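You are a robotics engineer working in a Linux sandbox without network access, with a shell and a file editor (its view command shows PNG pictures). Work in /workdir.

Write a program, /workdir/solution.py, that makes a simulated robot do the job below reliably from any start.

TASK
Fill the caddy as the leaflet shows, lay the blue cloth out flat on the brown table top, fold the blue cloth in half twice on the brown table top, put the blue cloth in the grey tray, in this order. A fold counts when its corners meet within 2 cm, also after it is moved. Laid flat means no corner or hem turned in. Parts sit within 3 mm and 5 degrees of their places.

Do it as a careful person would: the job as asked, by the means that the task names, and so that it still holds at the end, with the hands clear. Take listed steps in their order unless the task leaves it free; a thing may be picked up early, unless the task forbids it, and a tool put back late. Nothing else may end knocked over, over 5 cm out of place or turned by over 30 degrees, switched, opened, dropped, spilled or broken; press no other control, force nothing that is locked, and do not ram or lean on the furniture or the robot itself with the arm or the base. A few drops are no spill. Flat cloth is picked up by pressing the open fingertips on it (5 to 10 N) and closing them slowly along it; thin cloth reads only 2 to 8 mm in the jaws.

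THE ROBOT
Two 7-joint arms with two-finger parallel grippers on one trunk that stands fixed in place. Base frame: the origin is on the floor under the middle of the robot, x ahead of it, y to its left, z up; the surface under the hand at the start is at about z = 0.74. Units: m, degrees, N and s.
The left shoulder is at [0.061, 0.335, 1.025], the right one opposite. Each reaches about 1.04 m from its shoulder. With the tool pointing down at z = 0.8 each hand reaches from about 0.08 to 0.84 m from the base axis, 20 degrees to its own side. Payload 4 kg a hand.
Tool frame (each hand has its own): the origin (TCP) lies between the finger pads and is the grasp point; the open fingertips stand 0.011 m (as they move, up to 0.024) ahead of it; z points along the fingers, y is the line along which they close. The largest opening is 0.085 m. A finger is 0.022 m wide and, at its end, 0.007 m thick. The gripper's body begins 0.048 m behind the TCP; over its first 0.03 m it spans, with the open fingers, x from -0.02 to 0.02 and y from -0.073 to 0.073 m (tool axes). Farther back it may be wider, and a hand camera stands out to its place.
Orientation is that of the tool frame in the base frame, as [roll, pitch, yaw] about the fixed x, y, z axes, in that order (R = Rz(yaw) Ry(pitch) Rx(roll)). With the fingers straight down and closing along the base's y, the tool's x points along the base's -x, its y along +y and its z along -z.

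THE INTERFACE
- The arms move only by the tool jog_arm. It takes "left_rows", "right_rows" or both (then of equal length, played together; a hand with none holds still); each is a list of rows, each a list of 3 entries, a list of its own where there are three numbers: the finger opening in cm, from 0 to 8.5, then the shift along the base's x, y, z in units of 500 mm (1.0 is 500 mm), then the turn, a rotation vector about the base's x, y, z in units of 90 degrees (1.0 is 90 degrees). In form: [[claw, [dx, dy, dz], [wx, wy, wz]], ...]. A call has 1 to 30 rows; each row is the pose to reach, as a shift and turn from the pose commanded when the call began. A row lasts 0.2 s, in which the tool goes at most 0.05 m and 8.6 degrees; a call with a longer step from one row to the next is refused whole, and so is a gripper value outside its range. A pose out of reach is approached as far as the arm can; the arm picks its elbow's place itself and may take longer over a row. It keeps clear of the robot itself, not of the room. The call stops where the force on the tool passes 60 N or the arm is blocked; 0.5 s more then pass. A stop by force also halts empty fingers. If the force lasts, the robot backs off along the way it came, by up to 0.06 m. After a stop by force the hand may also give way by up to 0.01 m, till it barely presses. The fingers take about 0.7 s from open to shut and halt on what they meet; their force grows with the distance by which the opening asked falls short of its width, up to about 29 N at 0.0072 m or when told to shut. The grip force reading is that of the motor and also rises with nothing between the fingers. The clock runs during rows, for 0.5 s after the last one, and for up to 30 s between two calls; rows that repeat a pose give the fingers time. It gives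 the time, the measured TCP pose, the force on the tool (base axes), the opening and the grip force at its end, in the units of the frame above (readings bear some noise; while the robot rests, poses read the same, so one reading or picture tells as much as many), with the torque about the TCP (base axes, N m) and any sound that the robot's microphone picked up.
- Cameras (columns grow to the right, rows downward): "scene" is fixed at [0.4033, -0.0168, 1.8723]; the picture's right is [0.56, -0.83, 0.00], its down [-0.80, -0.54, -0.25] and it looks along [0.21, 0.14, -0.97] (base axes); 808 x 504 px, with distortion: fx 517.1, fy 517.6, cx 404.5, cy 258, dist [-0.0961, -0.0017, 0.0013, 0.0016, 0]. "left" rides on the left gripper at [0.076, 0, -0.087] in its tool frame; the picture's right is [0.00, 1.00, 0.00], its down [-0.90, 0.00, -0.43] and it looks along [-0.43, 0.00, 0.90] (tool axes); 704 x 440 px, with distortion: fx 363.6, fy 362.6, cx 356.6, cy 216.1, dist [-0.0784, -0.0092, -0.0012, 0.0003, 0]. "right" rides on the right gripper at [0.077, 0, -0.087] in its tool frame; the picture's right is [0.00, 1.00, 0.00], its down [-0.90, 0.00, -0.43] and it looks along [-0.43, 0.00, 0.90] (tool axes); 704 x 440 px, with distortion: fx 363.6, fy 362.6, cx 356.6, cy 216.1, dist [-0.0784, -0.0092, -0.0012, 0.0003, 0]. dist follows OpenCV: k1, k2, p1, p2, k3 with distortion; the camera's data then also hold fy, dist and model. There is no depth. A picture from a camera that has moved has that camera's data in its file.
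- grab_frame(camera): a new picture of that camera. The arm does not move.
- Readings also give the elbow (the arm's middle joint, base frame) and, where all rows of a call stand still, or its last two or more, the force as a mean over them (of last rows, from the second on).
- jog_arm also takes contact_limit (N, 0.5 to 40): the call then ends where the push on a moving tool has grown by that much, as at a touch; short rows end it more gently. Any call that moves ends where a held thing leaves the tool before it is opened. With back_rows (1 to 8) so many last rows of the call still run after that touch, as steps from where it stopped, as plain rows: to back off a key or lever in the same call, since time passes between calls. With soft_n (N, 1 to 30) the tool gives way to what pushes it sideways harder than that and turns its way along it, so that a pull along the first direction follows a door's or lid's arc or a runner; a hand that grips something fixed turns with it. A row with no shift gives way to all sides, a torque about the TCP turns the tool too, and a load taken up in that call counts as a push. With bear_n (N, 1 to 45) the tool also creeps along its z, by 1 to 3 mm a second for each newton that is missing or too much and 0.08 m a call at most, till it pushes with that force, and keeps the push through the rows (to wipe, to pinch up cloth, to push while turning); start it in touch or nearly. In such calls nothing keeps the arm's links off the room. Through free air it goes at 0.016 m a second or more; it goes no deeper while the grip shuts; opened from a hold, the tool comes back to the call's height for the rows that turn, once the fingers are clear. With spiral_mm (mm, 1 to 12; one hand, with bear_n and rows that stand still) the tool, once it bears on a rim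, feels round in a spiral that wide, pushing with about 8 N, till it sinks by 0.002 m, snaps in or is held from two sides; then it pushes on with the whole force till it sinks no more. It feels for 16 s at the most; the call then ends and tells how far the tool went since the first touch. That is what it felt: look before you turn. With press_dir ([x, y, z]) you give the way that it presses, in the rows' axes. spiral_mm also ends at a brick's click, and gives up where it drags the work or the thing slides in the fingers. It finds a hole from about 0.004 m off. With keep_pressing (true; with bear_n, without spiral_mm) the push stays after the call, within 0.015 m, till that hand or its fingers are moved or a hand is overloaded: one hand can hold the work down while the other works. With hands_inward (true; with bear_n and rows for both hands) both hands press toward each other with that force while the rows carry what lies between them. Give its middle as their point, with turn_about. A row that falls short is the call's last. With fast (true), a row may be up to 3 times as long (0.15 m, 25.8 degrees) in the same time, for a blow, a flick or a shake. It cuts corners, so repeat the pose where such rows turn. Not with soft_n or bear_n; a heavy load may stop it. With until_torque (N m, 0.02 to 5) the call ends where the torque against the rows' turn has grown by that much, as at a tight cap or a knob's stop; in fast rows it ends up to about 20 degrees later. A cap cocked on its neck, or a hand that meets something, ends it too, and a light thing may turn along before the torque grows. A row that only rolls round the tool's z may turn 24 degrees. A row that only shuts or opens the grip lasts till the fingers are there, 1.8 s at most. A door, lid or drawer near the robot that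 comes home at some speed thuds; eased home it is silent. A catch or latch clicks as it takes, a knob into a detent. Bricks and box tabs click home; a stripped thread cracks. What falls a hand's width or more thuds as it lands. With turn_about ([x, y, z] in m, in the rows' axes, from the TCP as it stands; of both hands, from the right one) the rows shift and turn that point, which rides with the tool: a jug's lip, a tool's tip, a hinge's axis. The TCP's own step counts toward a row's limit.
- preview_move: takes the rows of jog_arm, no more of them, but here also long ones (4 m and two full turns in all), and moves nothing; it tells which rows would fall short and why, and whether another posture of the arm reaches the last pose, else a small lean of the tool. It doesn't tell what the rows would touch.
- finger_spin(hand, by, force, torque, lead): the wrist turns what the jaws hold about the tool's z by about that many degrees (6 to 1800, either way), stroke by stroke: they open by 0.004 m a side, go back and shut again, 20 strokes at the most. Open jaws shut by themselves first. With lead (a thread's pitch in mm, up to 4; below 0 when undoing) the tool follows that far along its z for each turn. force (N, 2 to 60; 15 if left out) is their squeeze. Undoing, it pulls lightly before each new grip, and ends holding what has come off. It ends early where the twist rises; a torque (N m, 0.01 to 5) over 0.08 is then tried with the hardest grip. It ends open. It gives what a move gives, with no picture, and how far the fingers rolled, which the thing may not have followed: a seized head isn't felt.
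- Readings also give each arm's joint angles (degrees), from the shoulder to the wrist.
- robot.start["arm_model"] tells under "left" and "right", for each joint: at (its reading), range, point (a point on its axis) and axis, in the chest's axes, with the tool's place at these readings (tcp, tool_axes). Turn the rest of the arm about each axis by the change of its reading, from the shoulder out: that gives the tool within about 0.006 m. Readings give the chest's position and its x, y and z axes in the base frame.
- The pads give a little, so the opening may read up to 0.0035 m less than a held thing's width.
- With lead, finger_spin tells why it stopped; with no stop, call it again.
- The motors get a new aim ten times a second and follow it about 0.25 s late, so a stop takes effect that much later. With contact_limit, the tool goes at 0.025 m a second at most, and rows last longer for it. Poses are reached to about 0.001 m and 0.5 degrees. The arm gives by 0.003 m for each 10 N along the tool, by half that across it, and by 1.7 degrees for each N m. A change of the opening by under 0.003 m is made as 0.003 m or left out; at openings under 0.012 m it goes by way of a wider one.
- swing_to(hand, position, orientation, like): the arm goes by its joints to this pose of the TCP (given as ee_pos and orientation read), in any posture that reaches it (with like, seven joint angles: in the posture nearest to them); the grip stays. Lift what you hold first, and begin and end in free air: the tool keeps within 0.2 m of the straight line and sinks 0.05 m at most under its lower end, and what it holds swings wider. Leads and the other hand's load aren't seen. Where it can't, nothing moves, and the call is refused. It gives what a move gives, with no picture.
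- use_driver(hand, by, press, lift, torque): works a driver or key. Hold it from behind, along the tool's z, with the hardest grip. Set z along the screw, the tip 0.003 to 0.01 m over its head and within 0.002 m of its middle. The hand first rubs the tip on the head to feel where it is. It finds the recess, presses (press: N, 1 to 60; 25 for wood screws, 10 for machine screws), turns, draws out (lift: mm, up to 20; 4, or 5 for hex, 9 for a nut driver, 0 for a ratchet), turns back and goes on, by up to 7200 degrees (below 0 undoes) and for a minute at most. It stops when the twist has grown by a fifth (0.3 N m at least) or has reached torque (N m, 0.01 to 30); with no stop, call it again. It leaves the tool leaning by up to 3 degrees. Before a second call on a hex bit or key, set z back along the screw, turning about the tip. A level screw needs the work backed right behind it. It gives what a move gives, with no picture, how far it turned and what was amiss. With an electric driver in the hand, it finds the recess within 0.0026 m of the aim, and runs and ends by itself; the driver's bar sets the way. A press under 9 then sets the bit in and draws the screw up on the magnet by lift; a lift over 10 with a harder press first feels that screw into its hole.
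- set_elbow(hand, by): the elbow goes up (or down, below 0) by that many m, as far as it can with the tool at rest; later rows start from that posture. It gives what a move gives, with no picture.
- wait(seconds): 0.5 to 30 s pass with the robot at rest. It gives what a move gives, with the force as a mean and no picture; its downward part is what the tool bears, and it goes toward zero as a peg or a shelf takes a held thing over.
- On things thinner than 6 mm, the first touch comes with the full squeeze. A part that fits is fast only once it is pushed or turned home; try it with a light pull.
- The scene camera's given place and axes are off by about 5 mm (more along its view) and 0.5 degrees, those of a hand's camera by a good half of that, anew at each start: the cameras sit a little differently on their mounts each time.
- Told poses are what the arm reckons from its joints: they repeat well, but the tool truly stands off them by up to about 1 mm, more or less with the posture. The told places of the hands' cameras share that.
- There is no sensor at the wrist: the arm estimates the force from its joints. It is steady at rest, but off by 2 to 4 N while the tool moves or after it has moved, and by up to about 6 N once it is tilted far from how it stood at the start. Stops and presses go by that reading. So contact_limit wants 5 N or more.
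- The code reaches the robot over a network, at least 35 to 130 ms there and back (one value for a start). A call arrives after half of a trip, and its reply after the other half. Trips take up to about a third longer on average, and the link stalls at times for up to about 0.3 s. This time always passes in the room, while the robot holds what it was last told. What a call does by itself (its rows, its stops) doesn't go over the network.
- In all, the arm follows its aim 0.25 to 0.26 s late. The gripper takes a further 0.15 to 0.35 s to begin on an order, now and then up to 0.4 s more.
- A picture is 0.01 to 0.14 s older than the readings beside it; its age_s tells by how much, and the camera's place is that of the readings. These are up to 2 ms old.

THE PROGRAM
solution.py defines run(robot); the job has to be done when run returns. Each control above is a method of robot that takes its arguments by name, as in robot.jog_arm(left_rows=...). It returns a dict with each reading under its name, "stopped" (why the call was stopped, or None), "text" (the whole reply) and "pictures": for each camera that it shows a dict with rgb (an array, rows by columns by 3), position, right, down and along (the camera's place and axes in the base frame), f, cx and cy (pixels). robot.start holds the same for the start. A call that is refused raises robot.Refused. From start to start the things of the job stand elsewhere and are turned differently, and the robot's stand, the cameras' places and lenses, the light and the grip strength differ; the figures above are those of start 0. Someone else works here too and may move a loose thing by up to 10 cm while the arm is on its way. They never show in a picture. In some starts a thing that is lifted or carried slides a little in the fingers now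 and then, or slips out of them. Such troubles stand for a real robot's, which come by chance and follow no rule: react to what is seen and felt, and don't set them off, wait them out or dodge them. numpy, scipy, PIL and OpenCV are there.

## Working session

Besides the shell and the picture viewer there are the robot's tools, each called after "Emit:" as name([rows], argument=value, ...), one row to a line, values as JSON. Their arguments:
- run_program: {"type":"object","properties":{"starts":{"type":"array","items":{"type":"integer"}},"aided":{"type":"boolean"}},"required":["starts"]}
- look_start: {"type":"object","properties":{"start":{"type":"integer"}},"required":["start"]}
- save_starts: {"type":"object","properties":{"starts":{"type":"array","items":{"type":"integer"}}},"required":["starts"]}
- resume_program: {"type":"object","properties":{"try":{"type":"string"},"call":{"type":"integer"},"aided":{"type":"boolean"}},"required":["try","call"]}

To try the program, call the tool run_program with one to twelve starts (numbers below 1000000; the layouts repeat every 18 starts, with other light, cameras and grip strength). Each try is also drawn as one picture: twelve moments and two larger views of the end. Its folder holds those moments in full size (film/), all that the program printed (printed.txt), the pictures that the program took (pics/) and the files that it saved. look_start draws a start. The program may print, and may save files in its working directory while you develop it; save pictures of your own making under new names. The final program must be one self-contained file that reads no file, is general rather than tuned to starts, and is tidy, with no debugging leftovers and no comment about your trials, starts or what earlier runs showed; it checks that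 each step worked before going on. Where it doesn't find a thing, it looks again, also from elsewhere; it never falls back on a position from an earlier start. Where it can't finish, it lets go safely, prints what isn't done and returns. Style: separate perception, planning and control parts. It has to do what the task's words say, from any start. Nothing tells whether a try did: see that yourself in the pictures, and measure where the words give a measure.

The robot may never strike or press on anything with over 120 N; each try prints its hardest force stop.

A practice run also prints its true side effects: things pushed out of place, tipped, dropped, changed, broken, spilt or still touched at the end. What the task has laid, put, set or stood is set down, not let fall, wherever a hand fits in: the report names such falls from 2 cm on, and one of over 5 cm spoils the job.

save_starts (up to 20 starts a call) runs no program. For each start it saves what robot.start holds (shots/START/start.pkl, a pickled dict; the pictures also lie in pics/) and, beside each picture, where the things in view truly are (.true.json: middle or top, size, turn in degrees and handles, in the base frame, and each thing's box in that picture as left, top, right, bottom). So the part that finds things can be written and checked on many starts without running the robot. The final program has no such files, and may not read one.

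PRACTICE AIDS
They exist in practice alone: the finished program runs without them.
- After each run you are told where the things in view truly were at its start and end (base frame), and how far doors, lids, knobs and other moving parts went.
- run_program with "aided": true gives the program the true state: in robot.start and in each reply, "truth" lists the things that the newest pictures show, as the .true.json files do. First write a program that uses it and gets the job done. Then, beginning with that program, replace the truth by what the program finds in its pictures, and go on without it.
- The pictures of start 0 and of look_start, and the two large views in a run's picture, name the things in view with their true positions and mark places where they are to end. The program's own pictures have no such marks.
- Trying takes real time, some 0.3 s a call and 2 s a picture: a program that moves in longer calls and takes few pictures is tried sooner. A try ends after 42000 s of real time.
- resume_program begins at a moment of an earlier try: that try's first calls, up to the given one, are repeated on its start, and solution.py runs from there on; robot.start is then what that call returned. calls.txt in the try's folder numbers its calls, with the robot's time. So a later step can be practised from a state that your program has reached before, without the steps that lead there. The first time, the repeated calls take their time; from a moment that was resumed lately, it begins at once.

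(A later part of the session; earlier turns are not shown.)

```bash
cd /workdir; ls; wc -l src/*.py; cat src/00_head.py src/10_geom.py
```

```text
__pycache__
dev
log.txt
pics
runs
shots
solution.py
src
start0
tmp
   36 src/00_head.py
   95 src/10_geom.py
  237 src/20_view.py
  215 src/22_parts.py
   45 src/24_table.py
  169 src/26_cloth.py
   90 src/40_reach.py
   78 src/42_plan_caddy.py
  114 src/44_plan_table.py
  201 src/46_plan_cloth.py
  168 src/60_control.py
  171 src/80_caddy_job.py
   38 src/82_tray_job.py
  267 src/86_cloth_job.py
   60 src/90_run.py
 1984 total
"""Fill the cleaning caddy, spread the blue cloth, fold it twice and put it in the grey tray.

Parts: geometry, perception (pictures to places), planning (places to poses),
control (poses to motion) and the job that ties them together.
Units are metres, degrees and newtons in the base frame; jaw openings are in cm.
"""
import itertools
import math
from dataclasses import dataclass, field, replace
from functools import cached_property

import cv2
import numpy as np
from scipy import ndimage
from scipy.optimize import least_squares
from scipy.spatial.transform import Rotation

HANDS = ("left", "right")
SIDE = {"left": 1.0, "right": -1.0}
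TABLE = 0.74                # height of the table top
TIP = 0.024                 # nearly shut fingertips stand this far ahead of the TCP
TOUCH = TABLE + TIP         # TCP height at which they meet the table
OPEN = 8.5
SHOULDER = {"left": np.array([0.061, 0.335, 1.025]), "right": np.array([0.061, -0.335, 1.025])}
UPPER_ARM, FOREARM, HAND_LENGTH = 0.421, 0.314, 0.31
EASY_JOINTS = [-15, 20, 0, 88, 0, 78, -60]
WRIST_TURN = 148.0          # how far the last joint is turned either way
CLOTH = 0.292               # the cloth's side
HEAPED = 0.32               # a cloth that covers less than this share of its size is a heap
CAMERA_IN_TOOL = np.array([0.076, 0.0, -0.087])


class Trouble(Exception):
    """A step that did not work."""


# ---------------------------------------------------------------- geometry

UP = np.array([0, 0, 1.0])
POINTING_DOWN = Rotation.from_euler("xyz", [180, 0, 180], degrees=True)


def norm(v):
    return float(np.linalg.norm(v))


def unit(v):
    v = np.asarray(v, float)
    return v / max(norm(v), 1e-9)


def direction(angle):
    return np.array([math.cos(math.radians(angle)), math.sin(math.radians(angle))])


def bearing(v):
    return math.degrees(math.atan2(v[1], v[0]))


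def leftward(v):
    return np.array([-v[1], v[0]])


def nearest_angle(angle, to, period=360.0):
    return to + (angle - to + period / 2) % period - period / 2


def at(xy, z):
    xy = np.asarray(xy, float)[..., :2]
    return np.concatenate([xy, np.full(xy.shape[:-1] + (1,), z)], -1)


def ramp(values, low, high):
    """0 at low, 1 at high, and no more or less beyond them."""
    return np.clip((values - low) / (high - low), 0, 1)


@dataclass(frozen=True, eq=False)
class Placed:
    """Something flat and level: its middle and the bearing of its own x."""
    xy: np.ndarray
    yaw: float

    def point(self, local):
        return self.xy + self.way(local)

    def way(self, local):
        return np.asarray(local, float) @ np.array([direction(self.yaw), direction(self.yaw + 90)])

    def local(self, xy):
        return (np.asarray(xy, float) - self.xy) @ np.array([direction(self.yaw), direction(self.yaw + 90)]).T


@dataclass(frozen=True, eq=False)
class Pose:
    """A tool pose. yaw is the way the hand's camera looks, and is not wrapped;
    lean is the way and the angle by which the fingers swing out from straight down."""
    pos: np.ndarray
    yaw: float
    lean: tuple = (0.0, 0.0)

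    @property
    def rotation(self):
        swing = Rotation.from_rotvec([self.lean[1], -self.lean[0], 0.0], degrees=True)
        return swing * Rotation.from_euler("z", self.yaw, degrees=True) * POINTING_DOWN

    @property
    def xy(self):
        return self.pos[:2]

    def at_height(self, z):
        return replace(self, pos=at(self.pos, z))

    def shifted(self, by):
        return replace(self, pos=self.pos + np.pad(np.asarray(by, float), (0, 3 - len(by))))

    def toward(self, other, share):
        lean = np.add(self.lean, share * np.subtract(other.lean, self.lean))
        return Pose(self.pos + share * (other.pos - self.pos), self.yaw + share * (other.yaw - self.yaw), tuple(lean))

    def turn_to(self, other):
        return math.hypot(other.yaw - self.yaw, norm(np.subtract(other.lean, self.lean)))


def pose_of(pos, rotation, yaw_near):
    along = rotation.apply([0, 0, 1.0])
    lean = unit(along[:2]) * math.degrees(math.acos(min(1.0, -along[2])))
    rest = Pose(pos, 0.0, tuple(lean)).rotation.inv() * rotation
    return Pose(np.array(pos, float), nearest_angle(-rest.as_rotvec(degrees=True)[2], yaw_near), tuple(lean))
```

```bash
cd /workdir; cat src/86_cloth_job.py
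```

```text
# ---------------------------------------------------------------- the job: the cloth

class ClothHands:
    """The single moves with the cloth: looking at it, pinching it up, laying it and letting it go."""

    def __init__(self, arms, eyes, area, whereabouts):
        self.arms, self.eyes, self.area = arms, eyes, area
        self.whereabouts = np.asarray(whereabouts, float)

    def look(self):
        cloth = None
        for _ in range(4):
            self.arms.travel(cloth_view_poses(self.whereabouts), OPEN, over=0.9)
            cloth = find_cloth([self.eyes.look(h) for h in HANDS], self.whereabouts)
            self.whereabouts = cloth.middle if cloth else self.eyes.search("cloth", lambda seen: find_heap(seen, TABLE_GRID))
            if cloth and cloth.whole:
                break
        if cloth is None:
            raise Trouble("the cloth is not to be seen")
        return cloth

    def tip_heights(self, cloth):
        """How high each corner stands, as the hand on its side sees it from two places close above."""
        views = []
        for ahead in (0.06, -0.06):
            self.arms.travel(cloth_view_poses(cloth.middle + [ahead, 0], 0.9), OPEN, over=0.9)
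            views.append({h: self.eyes.look(h) for h in HANDS})
        return [tip_height([pair[hand_for(corner)] for pair in views], corner) for corner in cloth.corners]

    def held(self):
        return [h for h in HANDS if self.arms.jaws[h] == 0 and self.arms.opening(h) > 0.0011]

    def span(self):
        return self.arms.pose("left").xy - self.arms.pose("right").xy

    def come_down(self, poses, jaws):
        self.arms.travel(RESTING | {h: p.at_height(0.81) for h, p in poses.items()}, jaws, over=0.89)
        self.arms.follow({h: [p.shifted(0.004 * UP)] for h, p in poses.items()}, step=0.015)

    def slide(self, poses, slides):
        """Presses the shut fingertips on the cloth and draws it along."""
        self.come_down(poses, 0.0)
        self.arms.bear(slides, np.zeros(6), 4.0)
        self.arms.rise(poses, 0.03)

    def uncurl(self, hand, stroke):
        """Brushes a corner outward, then bends it back against its crease."""
        self.come_down({hand: stroke[0]}, 3.6)
        self.arms.follow({hand: stroke[1:]}, step=0.01)
        self.arms.bear({hand: np.zeros(2)}, np.linspace(3.6, 2.0, 5), 8.0)
        self.arms.rise([hand], 0.04)

    def closing_slides(self, hold):
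        return {h: -SIDE[h] * hold.slack * unit(self.span()) for h in hold.pinches}

    def take(self, hold):
        """Presses the open fingertips on the cloth and closes them along it. Returns the hands that have it."""
        self.come_down(hold.pinches, hold.jaws)
        self.arms.bear(self.closing_slides(hold), np.linspace(hold.jaws, 0, round(hold.jaws) + 1), hold.push)
        self.arms.follow({h: [self.arms.pose(h).shifted(z * UP) for z in (0.001, 0.002, 0.003, 0.014)] for h in hold.pinches})
        return self.held()

    def smooth_out(self, slides, jaws=4.0):
        """Sets the pinches down and draws them flat by opening the fingers on them."""
        self.arms.follow({h: [self.arms.pose(h).at_height(TOUCH + 0.004)] for h in slides}, step=0.012)
        self.arms.bear(slides, np.linspace(0, jaws, 4), 5.0)
        self.arms.rise(slides, 0.05)

    def undo(self, hold):
        self.smooth_out({h: -slide for h, slide in self.closing_slides(hold).items()}, hold.jaws)

    def release(self, hands, jaws=1.8):
        self.arms.set_jaws(hands, jaws)
        self.arms.rise(hands, 0.05)

    def lift(self, hold, middle, z, width):
        paths = carrying_path(hold, {h: self.arms.pose(h) for h in hold.pinches}, middle, width, z)
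        if self.arms.follow(paths):
            self.check_grip(hold)
            self.arms.go({h: path[-1:] for h, path in paths.items()})

    def check_grip(self, hold):
        if len(self.held()) < len(hold.pinches):
            raise Trouble("it slipped out of the fingers")

    def stretch(self, most=0.43):
        """Draws the hands apart till the cloth between them is taut. Returns their spacing, eased."""
        room = (most - norm(self.span())) / 2 * unit(self.span())
        goals = {h: self.arms.pose(h).shifted(SIDE[h] * room) for h in HANDS}
        self.arms.follow({h: [turned_pose(h, goal.pos, goal.yaw)] for h, goal in goals.items()}, step=0.003, contact_limit=5)
        return norm(self.span()) - 0.006

    def lay(self, hold, stations, width, behind):
        """Draws the cloth through the stations, till its middle lies so far behind the hands."""
        self.check_grip(hold)
        self.arms.follow(paths_through(hold, stations[:1], width), step=0.03)
        self.check_grip(hold)
        self.arms.go(paths_through(hold, stations[1:], width), step=0.025)
        self.whereabouts = stations[-1][0] - behind * direction(hold.way)

    def set_down(self):
        """After a mishap: lays what is still held toward the middle of the work area."""
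        holding = self.held()
        for hand in set(HANDS) - set(holding):
            self.arms.follow({hand: [self.arms.pose(hand).at_height(max(0.9, self.arms.pose(hand).pos[2])), RESTING[hand]]})
        if holding:
            self.whereabouts = self.area.middle(CLOTH)
            along = 0.08 * direction(90 * SIDE[holding[0]] if len(holding) == 1 else 0)
            for goal, z in ((self.whereabouts - along, self.arms.pose(holding[0]).pos[2]), (self.whereabouts + along, TOUCH + 0.012)):
                poses = {h: self.arms.pose(h) for h in holding}
                shift = goal - np.mean([pose.xy for pose in poses.values()], 0)
                self.arms.follow({h: [turned_pose(h, at(pose.xy + shift, z), pose.yaw)] for h, pose in poses.items()}, step=0.025)
            self.release(holding, 4.0)


class Spreading:
    """Brings the cloth from any state to lying flat and square."""

    PASSES = 13

    def __init__(self, hands, posts):
        self.hands, self.area, self.posts = hands, hands.area, posts
        self.let_go, self.missed, self.poor, self.nearly = [], [], 0, 0

    def lay_flat(self):
        for _ in range(self.PASSES):
            cloth = self.hands.look()
            try:
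                if lies_open(cloth):
                    cloth = self.square_up(cloth)
                    if lies_flat(cloth, 0.002 * min(self.nearly, 2)):
                        return cloth
                    self.nearly += 1
                self.hang_anew(cloth)
            except Trouble as trouble:
                print(f"cloth: {trouble}; looking again")
                self.hands.set_down()
        raise Trouble("the cloth does not come to lie flat")

    def square_up(self, cloth):
        """Draws the wrinkles out and turns the corners out, then pulls on the shorter diagonal till both are equal."""
        cloth = self.turn_out(self.pull(cloth, np.argmax(cloth.diagonals), 0.01))
        for count in range(5):
            excess = np.ptp(cloth.diagonals)
            if not lies_open(cloth) or (count and excess < 0.005):
                break
            cloth = self.pull(cloth, np.argmin(cloth.diagonals), 0.004 + excess / 2.7)
        return cloth

    def turn_out(self, cloth):
        """Flattens the corners that stand up or are turned in."""
        for _ in range(2):
            heights = self.hands.tip_heights(cloth) if lies_open(cloth) else []
            curled = [corner for corner, z in zip(cloth.corners, heights) if corner.gap < 0.028 and (corner.gap > 0.009 or z > 0.0075)]
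            if not curled:
                break
            for corner in curled:
                self.hands.uncurl(hand_for(corner), uncurling_stroke(corner, self.posts))
            cloth = self.hands.look()
        return cloth

    def pull(self, cloth, diagonal, by):
        self.hands.slide(*plan_pull([corner.xy for corner in cloth.corners[diagonal::2]], min(by, 0.028), self.posts))
        return self.hands.look()

    def hang_anew(self, cloth):
        self.poor = self.poor + 1 if cloth.share < 0.5 else 0
        hold = plan_spreading(cloth, self.posts, self.let_go, self.missed) if self.poor % 5 < 4 else None
        self.hang(hold or plan_trailing(cloth, self.posts, self.let_go, self.missed))

    def hang(self, hold):
        if hold is None:
            raise Trouble("no corner of it can be taken")
        got = self.hands.take(hold)
        if len(got) < len(hold.pinches):
            self.missed += [pinch.xy for h, pinch in hold.pinches.items() if h not in got]
            self.poor = max(0, self.poor - 1)
            self.hands.undo(hold)
            return
        (self.hang_and_lay if len(got) == 2 else self.draw_out)(hold)
        self.let_go, self.missed = [self.hands.arms.pose(h).xy for h in got], []

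    def take_off(self, tray):
        """Draws the cloth off the tray, if it lies over it."""
        for _ in range(3):
            cloth = self.hands.look()
            if not lies_over(cloth, tray):
                return
            self.hang(plan_trailing(cloth, self.posts, [], self.missed))

    def hang_and_lay(self, hold):
        width = max(0.185, norm(self.hands.span()) - 0.006)
        self.hands.lift(hold, self.area.middle(CLOTH + 0.05), TOUCH + FULL_DROP + 0.02, width)
        width, way = self.hands.stretch(), direction(hold.way)
        drop, ahead = (FULL_DROP, 0.13) if width < CLOTH - 0.015 else (0.19, 0.04)
        end = self.area.middle(width + 0.07) + ahead * way
        stations = draping_stations(end, hold.way, drop) if hold.way else edge_stations(end, self.area.edge, drop)
        self.hands.lay(hold, stations, width, ahead)
        self.hands.undo(hold)

    def draw_out(self, hold):
        stations = draping_stations(np.array([self.area.middle(CLOTH)[0], self.area.left - 0.075]), hold.way, 0.36)
        self.hands.lift(hold, *stations[0], 0.0)
        self.hands.lay(hold, stations, 0.0, 0.16)
        self.hands.smooth_out({"right": 0.015 * direction(hold.way)})


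class Folding:
    """Folds the flat cloth twice and puts it in the tray."""

    BITES = ((0.021, 3.8), (0.023, 4.2), (0.026, 4.6), (0.03, 5.0))      # how far inside the corner, and the jaws

    def __init__(self, hands, tray, place):
        self.hands, self.arms, self.tray, self.place = hands, hands.arms, tray, place

    def fold_twice(self, cloth):
        self.fold_once(cloth)
        other_end = self.arms.pose("left").xy
        self.hands.release(["left"])
        self.arms.travel({"left": RESTING["left"]}, OPEN, over=0.95)
        self.arms.go({"right": swinging_path(self.arms.pose("right"), other_end)}, step=0.025)
        self.hands.release(["right"])
        self.hands.whereabouts = other_end - [0.05, 0.06]
        cloth = self.hands.look()
        if not lies_folded(cloth, 2):
            raise Trouble("its corners don't meet")
        return cloth

    def fold_once(self, cloth):
        """Lifts the cloth along its middle and lays it down doubled. The hands keep the fold's ends."""
        hold = self.take_middle(cloth)
        width = norm(self.hands.span())
        stations = edge_stations(self.place, self.hands.area.edge, HALF_DROP)
        self.hands.lift(hold, np.array([cloth.middle[0], stations[0][0][1]]), stations[0][1], width)
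        self.hands.lay(hold, stations, width, 0.05)

    def take_middle(self, cloth):
        """Pinches the middles of two hems, till each hand has a tight ridge."""
        for aside in (0, 0.004, -0.004):
            hold = plan_first_fold(self.hands.look() if aside else cloth, aside)
            if len(self.hands.take(hold)) == 2 and max(map(self.arms.opening, HANDS)) < 0.006:
                return hold
            self.hands.undo(hold)
        raise Trouble("it can't be pinched up")

    def into_tray(self, cloth):
        self.tray.slide_to(plan_loading(cloth))
        cloth = self.hands.look()
        for inset, jaws in self.BITES:
            self.draw_in(plan_carrying(cloth, inset, jaws))
            cloth = self.hands.look()
            if not lies_folded(cloth, 2):
                raise Trouble("it came unfolded")
            if lies_in(cloth, self.tray.place):
                return
        raise Trouble("it can't be drawn into the tray")

    def draw_in(self, hold):
        if self.hands.take(hold):
            stations = loading_stations(self.arms.pose("right").xy, self.tray.place, hold.way)
            stopped = self.arms.follow(paths_through(hold, stations, 0.0), step=0.025)
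            self.hands.whereabouts = self.arms.pose("right").xy - TO_CORNER * direction(hold.way)
            if stopped:
                return self.hands.release(["right"], hold.jaws)
        self.hands.undo(hold)
```

```bash
cd /workdir; cat src/46_plan_cloth.py
```

```text
# ---------------------------------------------------------------- planning: the cloth

FULL_DROP, HALF_DROP = CLOTH - 0.02, CLOTH / 2 - 0.02    # how far cloth hangs below the fingertips
TO_CORNER = 0.086                                        # from the twice folded cloth's middle to the fingers that draw it
HEM_INSET = 0.013                                        # how far inside the hems the first fold is pinched


@dataclass(frozen=True, eq=False)
class Hold:
    """How the hands take the cloth and lay it down. pinches are their poses when they take it, from this opening
    and with this push, sliding toward each other by slack. When they lay it, they have these yaws,
    line is the bearing from the right hand to the left, and way is the bearing in which they draw it."""
    pinches: dict
    yaws: dict
    line: float
    way: float
    jaws: float = 3.8
    push: float = 8.0
    slack: float = 0.0

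    def poses(self, middle, width, z):
        """Two hands lean only about the line between them, so that their wrists stay apart."""
        lean = direction(self.line - 90) if len(self.yaws) == 2 else None
        return {h: turned_pose(h, at(middle + SIDE[h] * width / 2 * direction(self.line), z), yaw, lean) for h, yaw in self.yaws.items()}


def point_pinch(tip):
    """The spot and the bearing of a ridge along a tip's middle, far enough in for both fingers to stand on cloth."""
    inset = np.clip(0.026 / math.tan(math.radians(min(tip.angle, 90) / 2)) - 0.011, 0.019, 0.034)
    return tip.xy + inset * tip.inward, bearing(tip.inward)


def hem_pinch(cloth, tip, toward):
    """The spot and the bearing of a ridge square to the hem that leads from a tip toward another, or None if none does."""
    way = unit(toward - tip.xy)
    first, second = (cloth.edge_near(tip.xy + along * way) for along in (0.012, 0.06))
    if tip.angle < 64 or norm(second - tip.xy - 0.06 * way) > 0.02 or way @ tip.inward < 0.3:
        return None
    hem = unit(second - first)
    across = leftward(hem) * np.sign(leftward(way) @ tip.inward)
    along = 0.028 + 0.011 / math.tan(math.radians(min(tip.angle, 90)))
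    return cloth.edge_near(tip.xy + along * hem) + 0.011 * across, bearing(across)


def tip_cost(tip, let_go, missed):
    """Low for a tip that is likely a true corner. What was let go of last is less so than what hung from it."""
    cost = max(0.0, tip.angle - 105) / 40 + (0.0 if tip.clean else max(0.1, (tip.angle - 50) / 60)) + max(0.0, tip.gap - 0.012) * 50
    cost += 0.3 * any(norm(tip.xy - xy) < 0.07 for xy in let_go)
    return cost + 0.9 * sum(norm(tip.xy - xy) < 0.05 for xy in missed)


def corner_holds(tips, cloth, posts):
    """The ways to take these two tips, one in each hand, each with its cost."""
    for (left, right), flips in itertools.product(itertools.permutations(tips), itertools.product((0, 180), repeat=2)):
        line = nearest_angle(bearing(left.xy - right.xy), 90)
        if abs(line - 90) > 115:
            continue
        outward = 1.0 if ((left.xy + right.xy) / 2 - cloth.middle) @ direction(line - 90) > 0 else -1.0
        pinches, yaws, cost = {}, {}, abs(line - 90) / 180
        for hand, tip, other, flip in zip(HANDS, (left, right), (right, left), flips):
            by_hem = hem_pinch(cloth, tip, other.xy) if cloth.share > HEAPED else None
            spot, ridge = by_hem or point_pinch(tip)
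            pinches[hand] = tool_pose(hand, at(spot, TOUCH), ridge + flip)
            carried = pinches[hand].yaw + 90 - line
            yaws[hand] = nearest_angle(bearing([-outward, 0 if by_hem else -SIDE[hand]]) + flip, carried)
            laid = turned_pose(hand, [0.48 + 0.13 * outward, SIDE[hand] * 0.12 - 0.12, TOUCH], yaws[hand])
            askew = abs(nearest_angle(pinches[hand].yaw - ridge - flip, 0)) + abs(laid.yaw - yaws[hand])
            cost += askew / 30 + ((yaws[hand] - carried) / 100) ** 2 + norm(pinches[hand].lean) / 12 + flip / 1800
        gap = gap_between_hands(*pinches.values())
        if gap > 0.03 and all(gap_to_posts(p, 4, posts) > 0.006 for p in pinches.values()):
            yield cost, Hold(pinches, yaws, 90.0, 90 - 90 * outward, slack=min(0.016, (gap - 0.03) / 2))


def way_cost(cloth, hold):
    """Drawn away from the robot, the cloth comes up over the table's edge, which turns its hem out.
    A heap is better drawn the other way, so that its true corners lie ready for that."""
    return 0.25 * (hold.way != 0) if cloth.share > HEAPED else 0.1 * (hold.way == 0)


def plan_spreading(cloth, posts, let_go, missed):
    """The hold most likely to have two neighbouring corners, or None."""
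    options = []
    for a, b in itertools.combinations(cloth.tips, 2):
        apart = norm(a.xy - b.xy)
        if 0.12 < apart < 1.5 * CLOTH:
            cost = 4 * abs(CLOTH - apart) + 0.8 * (apart > CLOTH + 0.03)
            cost += min(0.4, 10 * cloth.swerve(a.xy, b.xy)) if cloth.share > HEAPED else 0.0
            cost += tip_cost(a, let_go, missed) + tip_cost(b, let_go, missed)
            options += [(cost + 0.3 * effort + way_cost(cloth, hold), hold) for effort, hold in corner_holds((a, b), cloth, posts)]
    return min(options, key=lambda option: option[0], default=(0, None))[1]


def plan_trailing(cloth, posts, let_go, missed):
    """The right hand alone on one tip, to draw the cloth out along the table. None if no tip can be taken."""
    options = []
    for tip, flip in itertools.product(cloth.tips, (0, 180)):
        spot, ridge = point_pinch(tip)
        pinch = tool_pose("right", at(spot, TOUCH), ridge + flip)
        askew = abs(nearest_angle(pinch.yaw - ridge - flip, 0))
        if gap_to_posts(pinch, 4, posts) > 0.006:
            cost = tip_cost(tip, let_go, missed) + askew / 60 + norm(pinch.lean) / 30
            options.append((cost, Hold({"right": pinch}, {"right": -90.0 - flip}, 0.0, 90.0)))
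    return min(options, key=lambda option: option[0], default=(0, None))[1]


def fingertip_pose(hand, xy, way, posts):
    """Shut fingers on this spot, set to push this way, with the camera on the side that suits better."""
    poses = [tool_pose(hand, at(xy, TOUCH), bearing(way) + turn) for turn in (90, -90)]
    return max(poses, key=lambda pose: min(gap_to_posts(pose, 0, posts), 0.03) - abs(pose.yaw - free_yaw(hand, xy)) / 10000)


def plan_pull(ends, by, posts):
    """Fingertips set inside these two points of the outline, and their slides away from each other."""
    ends = sorted(ends, key=lambda xy: -xy[1])
    out = {h: SIDE[h] * unit(ends[0] - ends[1]) for h in HANDS}
    return {h: fingertip_pose(h, xy - 0.04 * out[h], out[h], posts) for h, xy in zip(HANDS, ends)}, {h: by * out[h] for h in HANDS}


def hand_for(corner):
    return "left" if corner.inward[1] < 0 else "right"


def uncurling_stroke(corner, posts):
    """Half open fingers go outward over the corner in an arc, which turns a flap out, and end astride its crease."""
    end = fingertip_pose(hand_for(corner), corner.point + 0.03 * corner.inward, corner.inward, posts)
    arc = ((0.042, 0.0), (0.028, 0.004), (0.016, 0.011), (0.009, 0.009), (0.0, 0.004))
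    return [end.shifted(at(back * corner.inward, z)) for back, z in arc]


def plan_first_fold(cloth, aside):
    """The hands take the middles of the left and the right hem, with their cameras between them."""
    left, right = (cloth.edge_near(sum(cloth.side_toward(angle)) / 2) for angle in (90, 270))
    along = unit(left - right)
    pinches = {h: tool_pose(h, at(xy - SIDE[h] * HEM_INSET * along + aside * leftward(along), TOUCH), bearing(SIDE[h] * along))
               for h, xy in zip(HANDS, (left, right))}
    return Hold(pinches, {"left": -270.0, "right": -90.0}, 90.0, 0.0)


def swinging_path(start, other_end):
    """One end of the first fold goes round its middle, low and over the hems, so that its half rolls over onto the other."""
    middle, arm = (start.xy + other_end) / 2, (start.xy - other_end) / 2
    path = []
    for share in np.linspace(0, 1, 15)[1:]:
        z = 0.006 + 0.034 * min(1, 10 * share, 10 * (1 - share))
        xy = middle + math.sqrt(arm @ arm - z * z) * direction(bearing(arm) - share * 180)
        path.append(turned_pose("right", at(xy, TOUCH + z), start.yaw - share * 180))
    return path


def plan_carrying(cloth, inset, jaws):
    """The right hand's pinch in the corner where both folds meet, which binds all four layers."""
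    corner = cloth.corner_toward(-45)
    pinch = tool_pose("right", at(corner.xy + inset * corner.inward, TOUCH), bearing(corner.inward))
    return Hold({"right": pinch}, {"right": pinch.yaw}, 0.0, bearing(-corner.inward), jaws=jaws, push=16.0)


def loading_stations(start, tray, way):
    """The (middle, z) along which the folded cloth is drawn, low over the tray's corner and onto its floor."""
    end = tray.xy + TO_CORNER * direction(nearest_angle(tray.yaw + 45, way, 90))
    scale, floor = min(1.0, norm(end - start) / 0.15), TOUCH + TRAY_FLOOR - TABLE
    return [(start + share * (end - start), floor + 0.004 + scale * z) for share, z in
            ((0.04, 0.03), (0.15, 0.045), (0.45, 0.042), (0.7, 0.026), (0.88, 0.009), (1.0, 0.0))]


def carrying_path(hold, start, middle, width, z):
    """From the hands' poses straight up, then across and round with the cloth hanging between them."""
    span = start.get("left", start["right"]).xy - start["right"].xy
    first_middle, first_line = start["right"].xy + span / 2, nearest_angle(bearing(span), hold.line)
    end = hold.poses(middle, width, z)
    path = {h: [] for h in start}
    for share, height in ((0, 0.25), (0.02, 0.6), (0.1, 0.92), (0.3, 1), (0.55, 1), (0.8, 1), (1, 1)):
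        centre = first_middle + share * (middle - first_middle)
        for h in start:
            xy = centre + SIDE[h] * width / 2 * direction(first_line + share * (hold.line - first_line))
            path[h].append(turned_pose(h, at(xy, TOUCH + height * (z - TOUCH)), start[h].yaw + share * (end[h].yaw - start[h].yaw)))
    return path


def draping_stations(end, way, drop):
    """The (middle, z) down and along which a cloth that hangs so far trails out flat behind the hands."""
    return [(end - back * direction(way), TOUCH + z) for back, z in
            ((drop + 0.07, drop + 0.02), (drop + 0.045, drop - 0.005), (drop - 0.005, drop - 0.04), (0.045, 0.017), (0, 0.004))]


def edge_stations(end, edge, drop):
    """As draping_stations, but the hem goes down before the table's edge and is drawn up over it, so that it can't tuck under."""
    low = max(0.04, drop - 0.13)
    return [(np.array([x, end[1]]), TOUCH + z) for x, z in
            ((edge - 0.022, drop + 0.02), (edge - 0.022, low), (edge + 0.03, 0.02 + low / 2), (edge + 0.1, 0.03),
             (end[0] - 0.045, 0.017), (end[0], 0.004))]


def paths_through(hold, stations, width):
    poses = [hold.poses(middle, width, z) for middle, z in stations]
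    return {h: [p[h] for p in poses] for h in hold.yaws}


def cloth_view_poses(xy, z=1.06):
    return {h: tool_pose(h, at([xy[0], xy[1] + SIDE[h] * 0.13], z), -90 * SIDE[h]) for h in HANDS}
```

```bash
cd /workdir; cat src/26_cloth.py src/24_table.py src/44_plan_table.py
```

```text
# ---------------------------------------------------------------- perception: the cloth

def cloth_pixels(view, sheen=5):
    """1 on cloth: on what is blue, and on the grey sheen within so many pixels of it."""
    red, blue = (cv2.GaussianBlur(view.rgb[..., k], (0, 0), 0.7) for k in (0, 2))
    tint = (blue - red) / (blue + red + 24)
    blue = (tint > 0.24) & (view.rgb[..., 1] > 1.15 * view.rgb[..., 0])
    blue = ndimage.binary_opening(blue, iterations=1)
    blue = ndimage.binary_dilation(blue, iterations=sheen, mask=tint > 0.05)
    return ndimage.binary_fill_holes(blue).astype(np.float32)


@dataclass(frozen=True, eq=False)
class Tip:
    """A corner of the cloth's outline, the way into the cloth from it and the angle there. Its sides would meet
    in point, which lies gap outside the outline. It is clean where two straight stretches meet in it."""
    xy: np.ndarray
    inward: np.ndarray
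    angle: float
    point: np.ndarray = None
    gap: float = 0.0
    clean: bool = False


class Cloth:
    """The cloth's outline from above, counter-clockwise in steps of a millimetre."""

    def __init__(self, outline, whole):
        self.outline, self.whole = outline, whole
        moments = cv2.moments(outline.astype(np.float32) * 1000)
        self.share = abs(moments["m00"]) / 1e6 / CLOTH ** 2
        self.middle = np.array([moments["m10"], moments["m01"]]) / moments["m00"] / 1000

    def nearest(self, xy):
        return int(np.argmin(np.linalg.norm(self.outline - xy, axis=1)))

    def edge_near(self, xy):
        return self.outline[self.nearest(xy)]

    def depth(self, xy):
        """How far inside the outline this point lies."""
        return cv2.pointPolygonTest(self.outline.astype(np.float32) * 1000, tuple(1000 * np.asarray(xy)), True) / 1000

    def swerve(self, a, b):
        """How far the outline strays from the straight line between two of its corners."""
        return max(abs(self.depth(xy)) for xy in np.linspace(a, b, 16)[2:-2])

    def wedges(self, span):
        ahead, behind = (np.roll(self.outline, k, 0) - self.outline for k in (-span, span))
        first = np.arctan2(ahead[:, 1], ahead[:, 0])
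        angle = (np.arctan2(behind[:, 1], behind[:, 0]) - first) % (2 * np.pi)
        return np.degrees(angle), np.degrees(first + angle / 2)

    def meeting(self, index, start, end):
        """The tip made by the stretches of outline from start to end mm on either side of this place."""
        points, ways, crooked = [], [], 0.0
        for side in (1, -1):
            stretch = self.outline.take(index + side * np.arange(start, end), 0, mode="wrap")
            way, point = cv2.fitLine(np.float32(stretch * 1000), cv2.DIST_HUBER, 1.5, 0.01, 0.001).reshape(2, 2).astype(float)
            points.append(point / 1000)
            ways.append(way * np.sign(way @ (stretch[-1] - stretch[0])))
            crooked = max(crooked, np.percentile(np.abs((stretch - points[-1]) @ leftward(way)), 90))
        xy = points[0] + ways[0] * np.linalg.lstsq(np.column_stack([ways[0], -ways[1]]), points[1] - points[0], rcond=None)[0][0]
        angle = (bearing(ways[1]) - bearing(ways[0])) % 360
        clean = crooked < 0.0035 and 65 < angle < 115 and norm(xy - self.outline[index]) < 0.025
        return Tip(self.outline[index], direction(bearing(ways[0]) + angle / 2), angle, xy, -self.depth(xy), clean)

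    @cached_property
    def tips(self):
        (near, _), (wide, inward) = self.wedges(12), self.wedges(28)
        angle = (near + wide) / 2
        tips = []
        for i in np.flatnonzero((angle == ndimage.minimum_filter1d(angle, 31, mode="wrap")) & (angle < 148)):
            tip = self.meeting(i, 20, 75)
            tips.append(tip if tip.clean and self.share > HEAPED else Tip(self.outline[i], direction(inward[i]), angle[i]))
        return tips

    @cached_property
    def corners(self):
        """The four corners of a cloth that lies about square, counter-clockwise."""
        turn = cv2.minAreaRect(self.outline.astype(np.float32) * 1000)[2] % 90
        return [self.meeting(int(np.argmax(self.outline @ direction(turn + 45 + 90 * k))), 35, 100) for k in range(4)]

    @cached_property
    def sides(self):
        """The corners' places in pairs, one pair for each side."""
        return [(self.corners[k].xy, self.corners[(k + 1) % 4].xy) for k in range(4)]

    @cached_property
    def lengths(self):
        return np.array([norm(b - a) for a, b in self.sides])

    @cached_property
    def diagonals(self):
        return np.array([norm(self.corners[k].xy - self.corners[k + 2].xy) for k in (0, 1)])

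    def corner_toward(self, angle):
        return max(self.corners, key=lambda corner: corner.xy @ direction(angle))

    def side_toward(self, angle):
        """The ends of the side that faces this way."""
        return max(self.sides, key=lambda side: unit(sum(side) / 2 - self.middle) @ direction(angle))


def lies_open(cloth):
    """Whether the outline is about the whole square, wrinkles and crumpled corners aside."""
    return cloth.share > 0.85 and cloth.lengths.min() > CLOTH - 0.04 and all(abs(c.angle - 90) < 30 for c in cloth.corners)


def lies_flat(cloth, curl=0.0):
    """Whether the outline is the whole square, with no corner or hem turned in. curl allows for a tip that stands up."""
    return (cloth.share > 0.94 and cloth.lengths.min() > CLOTH - 0.016 - curl and all(c.gap < 0.009 + curl for c in cloth.corners)
            and max(cloth.swerve(*side) for side in cloth.sides) < 0.014 + curl)


def lies_folded(cloth, folds):
    """Whether the outline is that of the square halved once or twice."""
    return abs(cloth.share * 2 ** folds - 1.04) < 0.11 * folds and abs(cloth.lengths.min() - CLOTH / 2) < 0.025


def lies_in(cloth, tray):
    return np.abs(tray.local(cloth.outline)).max() < TRAY / 2


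def lies_over(cloth, tray):
    return np.abs(tray.local(cloth.outline)).max(1).min() < TRAY / 2


def tip_height(views, corner):
    """How high this corner's tip stands, from how it shifts against the table between two views."""
    grid = Grid(corner.xy - 0.035, corner.xy + 0.035, 0.0005)
    spots, slants = [], []
    for view in views:
        xy = grid.xy[view.seen(cloth_pixels(view), grid.level(TABLE)) > 0.5]
        if not len(xy):
            return 0.0
        spots.append(xy[xy @ corner.inward < (xy @ corner.inward).min() + 0.003].mean(0))
        slants.append((spots[-1] - view.origin[:2]) / (view.origin[2] - TABLE))
    apart = slants[0] - slants[1]
    return (spots[0] - spots[1]) @ apart / (apart @ apart)


def find_heap(views, grid):
    """The middle of the broadest blue patch, or None if none is broad enough to be the cloth."""
    blue = mean_of(np.array([view.seen(cloth_pixels(view), grid.level(TABLE + 0.01)) for view in views])) > 0.6
    breadth = ndimage.distance_transform_edt(blue) * grid.pitch
    labels, _ = ndimage.label(blue)
    return grid.xy[labels == labels.ravel()[np.argmax(breadth)]].mean(0) if breadth.max() > 0.034 else None


def find_cloth(views, near, reach=0.27):
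    """The cloth round this place, as far as all views agree on it at some height."""
    grid = Grid(np.subtract(near, reach), np.add(near, reach), 0.001)
    images = [cloth_pixels(view) for view in views]
    covered = np.zeros(grid.shape, bool)
    for z in TABLE + np.array([0.002, 0.007, 0.012, 0.018, 0.025, 0.033]):
        seen = np.array([view.seen(image, grid.level(z)) for view, image in zip(views, images)])
        if z < TABLE + 0.005:
            unseen = np.isnan(seen).all(0)
            covered |= (seen >= 0.5).any(0) & ~(seen < 0.5).any(0)
        else:
            covered |= ((seen >= 0.5).sum(0) >= 2) & ~(seen < 0.5).any(0)
    covered = largest_patch(covered)
    if covered.sum() * grid.pitch ** 2 < 0.004:
        return None
    whole = not (ndimage.binary_dilation(covered, iterations=3) & ~ndimage.binary_erosion(~unseen)).any()
    return Cloth(grid.outline(covered), whole)


# ---------------------------------------------------------------- perception: the table and the tray

TABLE_GRID = Grid([0.2, -0.66], [1.0, 0.78], 0.003)
TRAY = 0.215                # the tray's side
TRAY_FLOOR, TRAY_RIM = TABLE + 0.004, TABLE + 0.024


def bare_pixels(view):
    """Where the picture shows the brown top, whose sheen changes slowly from place to place."""
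    def brownish(tones, limits):
        return np.all(np.abs(tones - [-0.05, 0, 0]) < limits, 2)

    bare = brownish(view.tones, [0.4, 0.09, 0.13])
    for _ in range(3):
        weight = cv2.blur(np.float32(bare), (61, 61))[..., None]
        sheen = cv2.blur(view.tones * bare[..., None], (61, 61)) / (weight + 0.02) * [0.5, 1, 1]
        bare = brownish(view.tones - sheen, [0.4, 0.075, 0.11]) & brownish(view.tones, [0.52, 0.165, 0.24])
    return bare


def bare_table(views, grid, z=TABLE):
    """1 where any view sees the bare top, -1 where none does, and 0 where none looks."""
    seen = np.array([view.seen(bare_pixels(view), grid.level(z)) for view in views])
    return np.where((seen > 0.5).any(0), 1, np.where(np.isnan(seen).all(0), 0, -1))


def near_edge(bare, grid):
    """The x at which the table begins."""
    ahead = np.abs(grid.xy[0, :, 1]) < 0.45
    share = ndimage.minimum_filter1d((bare[:, ahead] > 0).mean(1), 9, origin=-4)
    return float(grid.xy[np.argmax(share > 0.62), 0, 0])


def find_tray(views, grid):
    """The tray within this raster, or None. It hides a square of the table, and is grey."""
    def pattern(x, y):
        outside = np.maximum(np.abs(x), np.abs(y)) - TRAY / 2
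        return np.where(outside < 0, outside > -0.025, np.where(outside < 0.02, -1, 0))

    grey = mean_of(np.array([view.seen((np.abs(view.tones[..., 1] + view.tones[..., 2] + 0.5) < 0.4), grid.level(TRAY_FLOOR))
                             for view in views]))
    evidence = -bare_table(views, grid, TRAY_RIM - 0.002)
    evidence = np.where(evidence > 0, ndimage.maximum_filter(grey, 9) > 0.5, evidence)
    score, xy, yaw = best_match(grid, evidence, pattern, 0.18, range(-45, 45, 2))
    return Placed(xy, yaw) if score > 0.66 else None
# ---------------------------------------------------------------- planning: room on the table

SURVEYS = ((0.53, (0.56, 0.34, 0.12)), (0.45, (0.14, 0.3, 0.46, 0.62)), (0.62, (0.52, 0.38, 0.24, 0.12)))
RESTING = {h: tool_pose(h, [0.45, 0.38 * SIDE[h], 1.05], -180 + 60 * SIDE[h]) for h in HANDS}
WORK_DEPTH = 0.345


@dataclass(frozen=True)
class WorkArea:
    """The bare stretch of table on which the cloth is worked: the x of the table's edge, and the y of its sides."""
    edge: float
    right: float
    left: float

    @property
    def near(self):
        return max(self.edge + 0.022, 0.33)

    def middle(self, width):
        """Where to lay a cloth of this width, with room for the hands beside it."""
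        low, high = self.right + width / 2 + 0.045, self.left - width / 2 - 0.1
        return np.array([self.near + 0.155, np.clip(0.0, low, high) if low < high else (2 * low + high) / 3])


@dataclass(frozen=True, eq=False)
class Layout:
    """The work area, the tray's place meanwhile, the place of the first fold, and what stands up beside them."""
    area: WorkArea
    parking: Placed
    fold_place: np.ndarray
    posts: list


def obstacles(bare, grid, caddy, tray, cloth):
    """The cells that are not free, once the tray and the cloth are left out."""
    taken = (bare < 1) & (np.abs(tray.local(grid.xy)).max(2) > TRAY / 2 + 0.022)
    under_cloth = np.zeros(grid.shape, np.uint8)
    cv2.fillPoly(under_cloth, [np.int32((cloth.outline - grid.low) / grid.pitch)[:, ::-1]], 1)
    taken &= ndimage.distance_transform_edt(under_cloth == 0) * grid.pitch > 0.03
    labels, _ = ndimage.label(taken)
    taken &= np.bincount(labels.ravel())[labels] >= 4
    return taken | np.all(np.abs(caddy.local(grid.xy)) < CADDY_SIZE / 2, 2)


def plan_work_area(taken, grid, edge):
    """The widest free strip along the table's near edge."""
    x, y = grid.xy[:, 0, 0] - WorkArea(edge, 0, 0).near, grid.xy[0, :, 1]
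    free = largest_patch(~taken[(x > 0.005) & (x < CLOTH + 0.03)].any(0))
    return WorkArea(edge, float(y[free].min()), float(y[free].max()))


def tray_room(taken, grid, places):
    """How much room the tray has round it at each of these places."""
    cells = np.int32(np.round((places - grid.low) / grid.pitch))
    return ndimage.distance_transform_cdt(~taken, "chessboard")[cells[..., 0], cells[..., 1]] * grid.pitch - TRAY / 2


def plan_parking(taken, grid, area, tray):
    """A place for the tray beyond the work area, with the most room round it and near its own."""
    places = np.array([[area.near + WORK_DEPTH + TRAY / 2, y] for y in grid.xy[0, :, 1]])
    merit = np.minimum(tray_room(taken, grid, places), 0.04) - 0.15 * np.abs(places[:, 1] - tray.xy[1])
    return Placed(places[np.argmax(merit)], 0.0)


def plan_fold_place(taken, grid, area, parking, posts):
    """Where the middle of the first fold is to lie: about before the robot, with the left hand clear of the posts,
    and with room for the tray to come up to it."""
    def merit(place):
        hand = min(gap_to_posts(Pose(at([x, place[1] + CLOTH / 2], TOUCH), -270.0), 2, posts) for x in np.linspace(area.edge, place[0], 12))
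        tray = tray_room(taken, grid, np.linspace([place[0] + 0.127, parking.xy[1]], place + [0.127, -0.122], 12)).min()
        return 3 * min(hand, 0.006) + min(tray, 0.025) - 0.1 * abs(place[1])

    most = min(0.0, area.left - CLOTH / 2 - 0.027)
    return max((np.array([area.near + 0.175, y]) for y in most - np.arange(0, 0.1, 0.005)), key=merit)


def plan_layout(views, caddy, posts, tray, cloth):
    bare, posts = bare_table(views, TABLE_GRID), posts + caddy_posts(caddy)
    taken = obstacles(np.minimum(bare, bare_table(views, TABLE_GRID, TABLE + 0.012)), TABLE_GRID, caddy, tray, cloth)
    area = plan_work_area(taken, TABLE_GRID, near_edge(bare, TABLE_GRID))
    parking = plan_parking(taken, TABLE_GRID, area, tray)
    return Layout(area, parking, plan_fold_place(taken, TABLE_GRID, area, parking, posts), posts)


def plan_loading(cloth):
    """The tray's place corner to corner with the folded cloth, where both of its folds meet."""
    corner = cloth.corner_toward(-45)
    return Placed(corner.xy - (TRAY / math.sqrt(2) + 0.02) * corner.inward, nearest_angle(bearing(corner.inward) + 45, 0, 90))


def free_spot(bare, grid, near, room=0.075):
    """A bare place with this much room round it, as close to near as there is one."""
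    clearance = np.minimum(ndimage.distance_transform_edt(bare > 0) * grid.pitch, room)
    best = np.argmax(clearance - 0.1 * np.linalg.norm(grid.xy - near, axis=2))
    return grid.xy.reshape(-1, 2)[best]


def rim_pose(tray):
    """The right hand astride the middle of the tray's near rim."""
    return tool_pose("right", at(tray.point([-TRAY / 2 + 0.002, 0]), TRAY_RIM + 0.009), tray.yaw - 270)


def sliding_path(start, goal):
    """The right hand's way with the tray. It goes sideways at the nearer of the two places, where the table is bare."""
    goal = Placed(goal.xy, nearest_angle(goal.yaw, start.yaw, 90))
    near, far = sorted((start, goal), key=lambda place: place.xy[0])
    return [rim_pose(place) for place in (start, Placed(np.array([near.xy[0], far.xy[1]]), near.yaw), goal)]


def tray_view_poses(tray):
    x = min(tray.xy[0] - 0.04, 0.62)
    return [tool_pose("right", [x, tray.xy[1] + aside, 1.07], yaw) for aside, yaw in ((0.1, -90), (-0.1, -270))]
```

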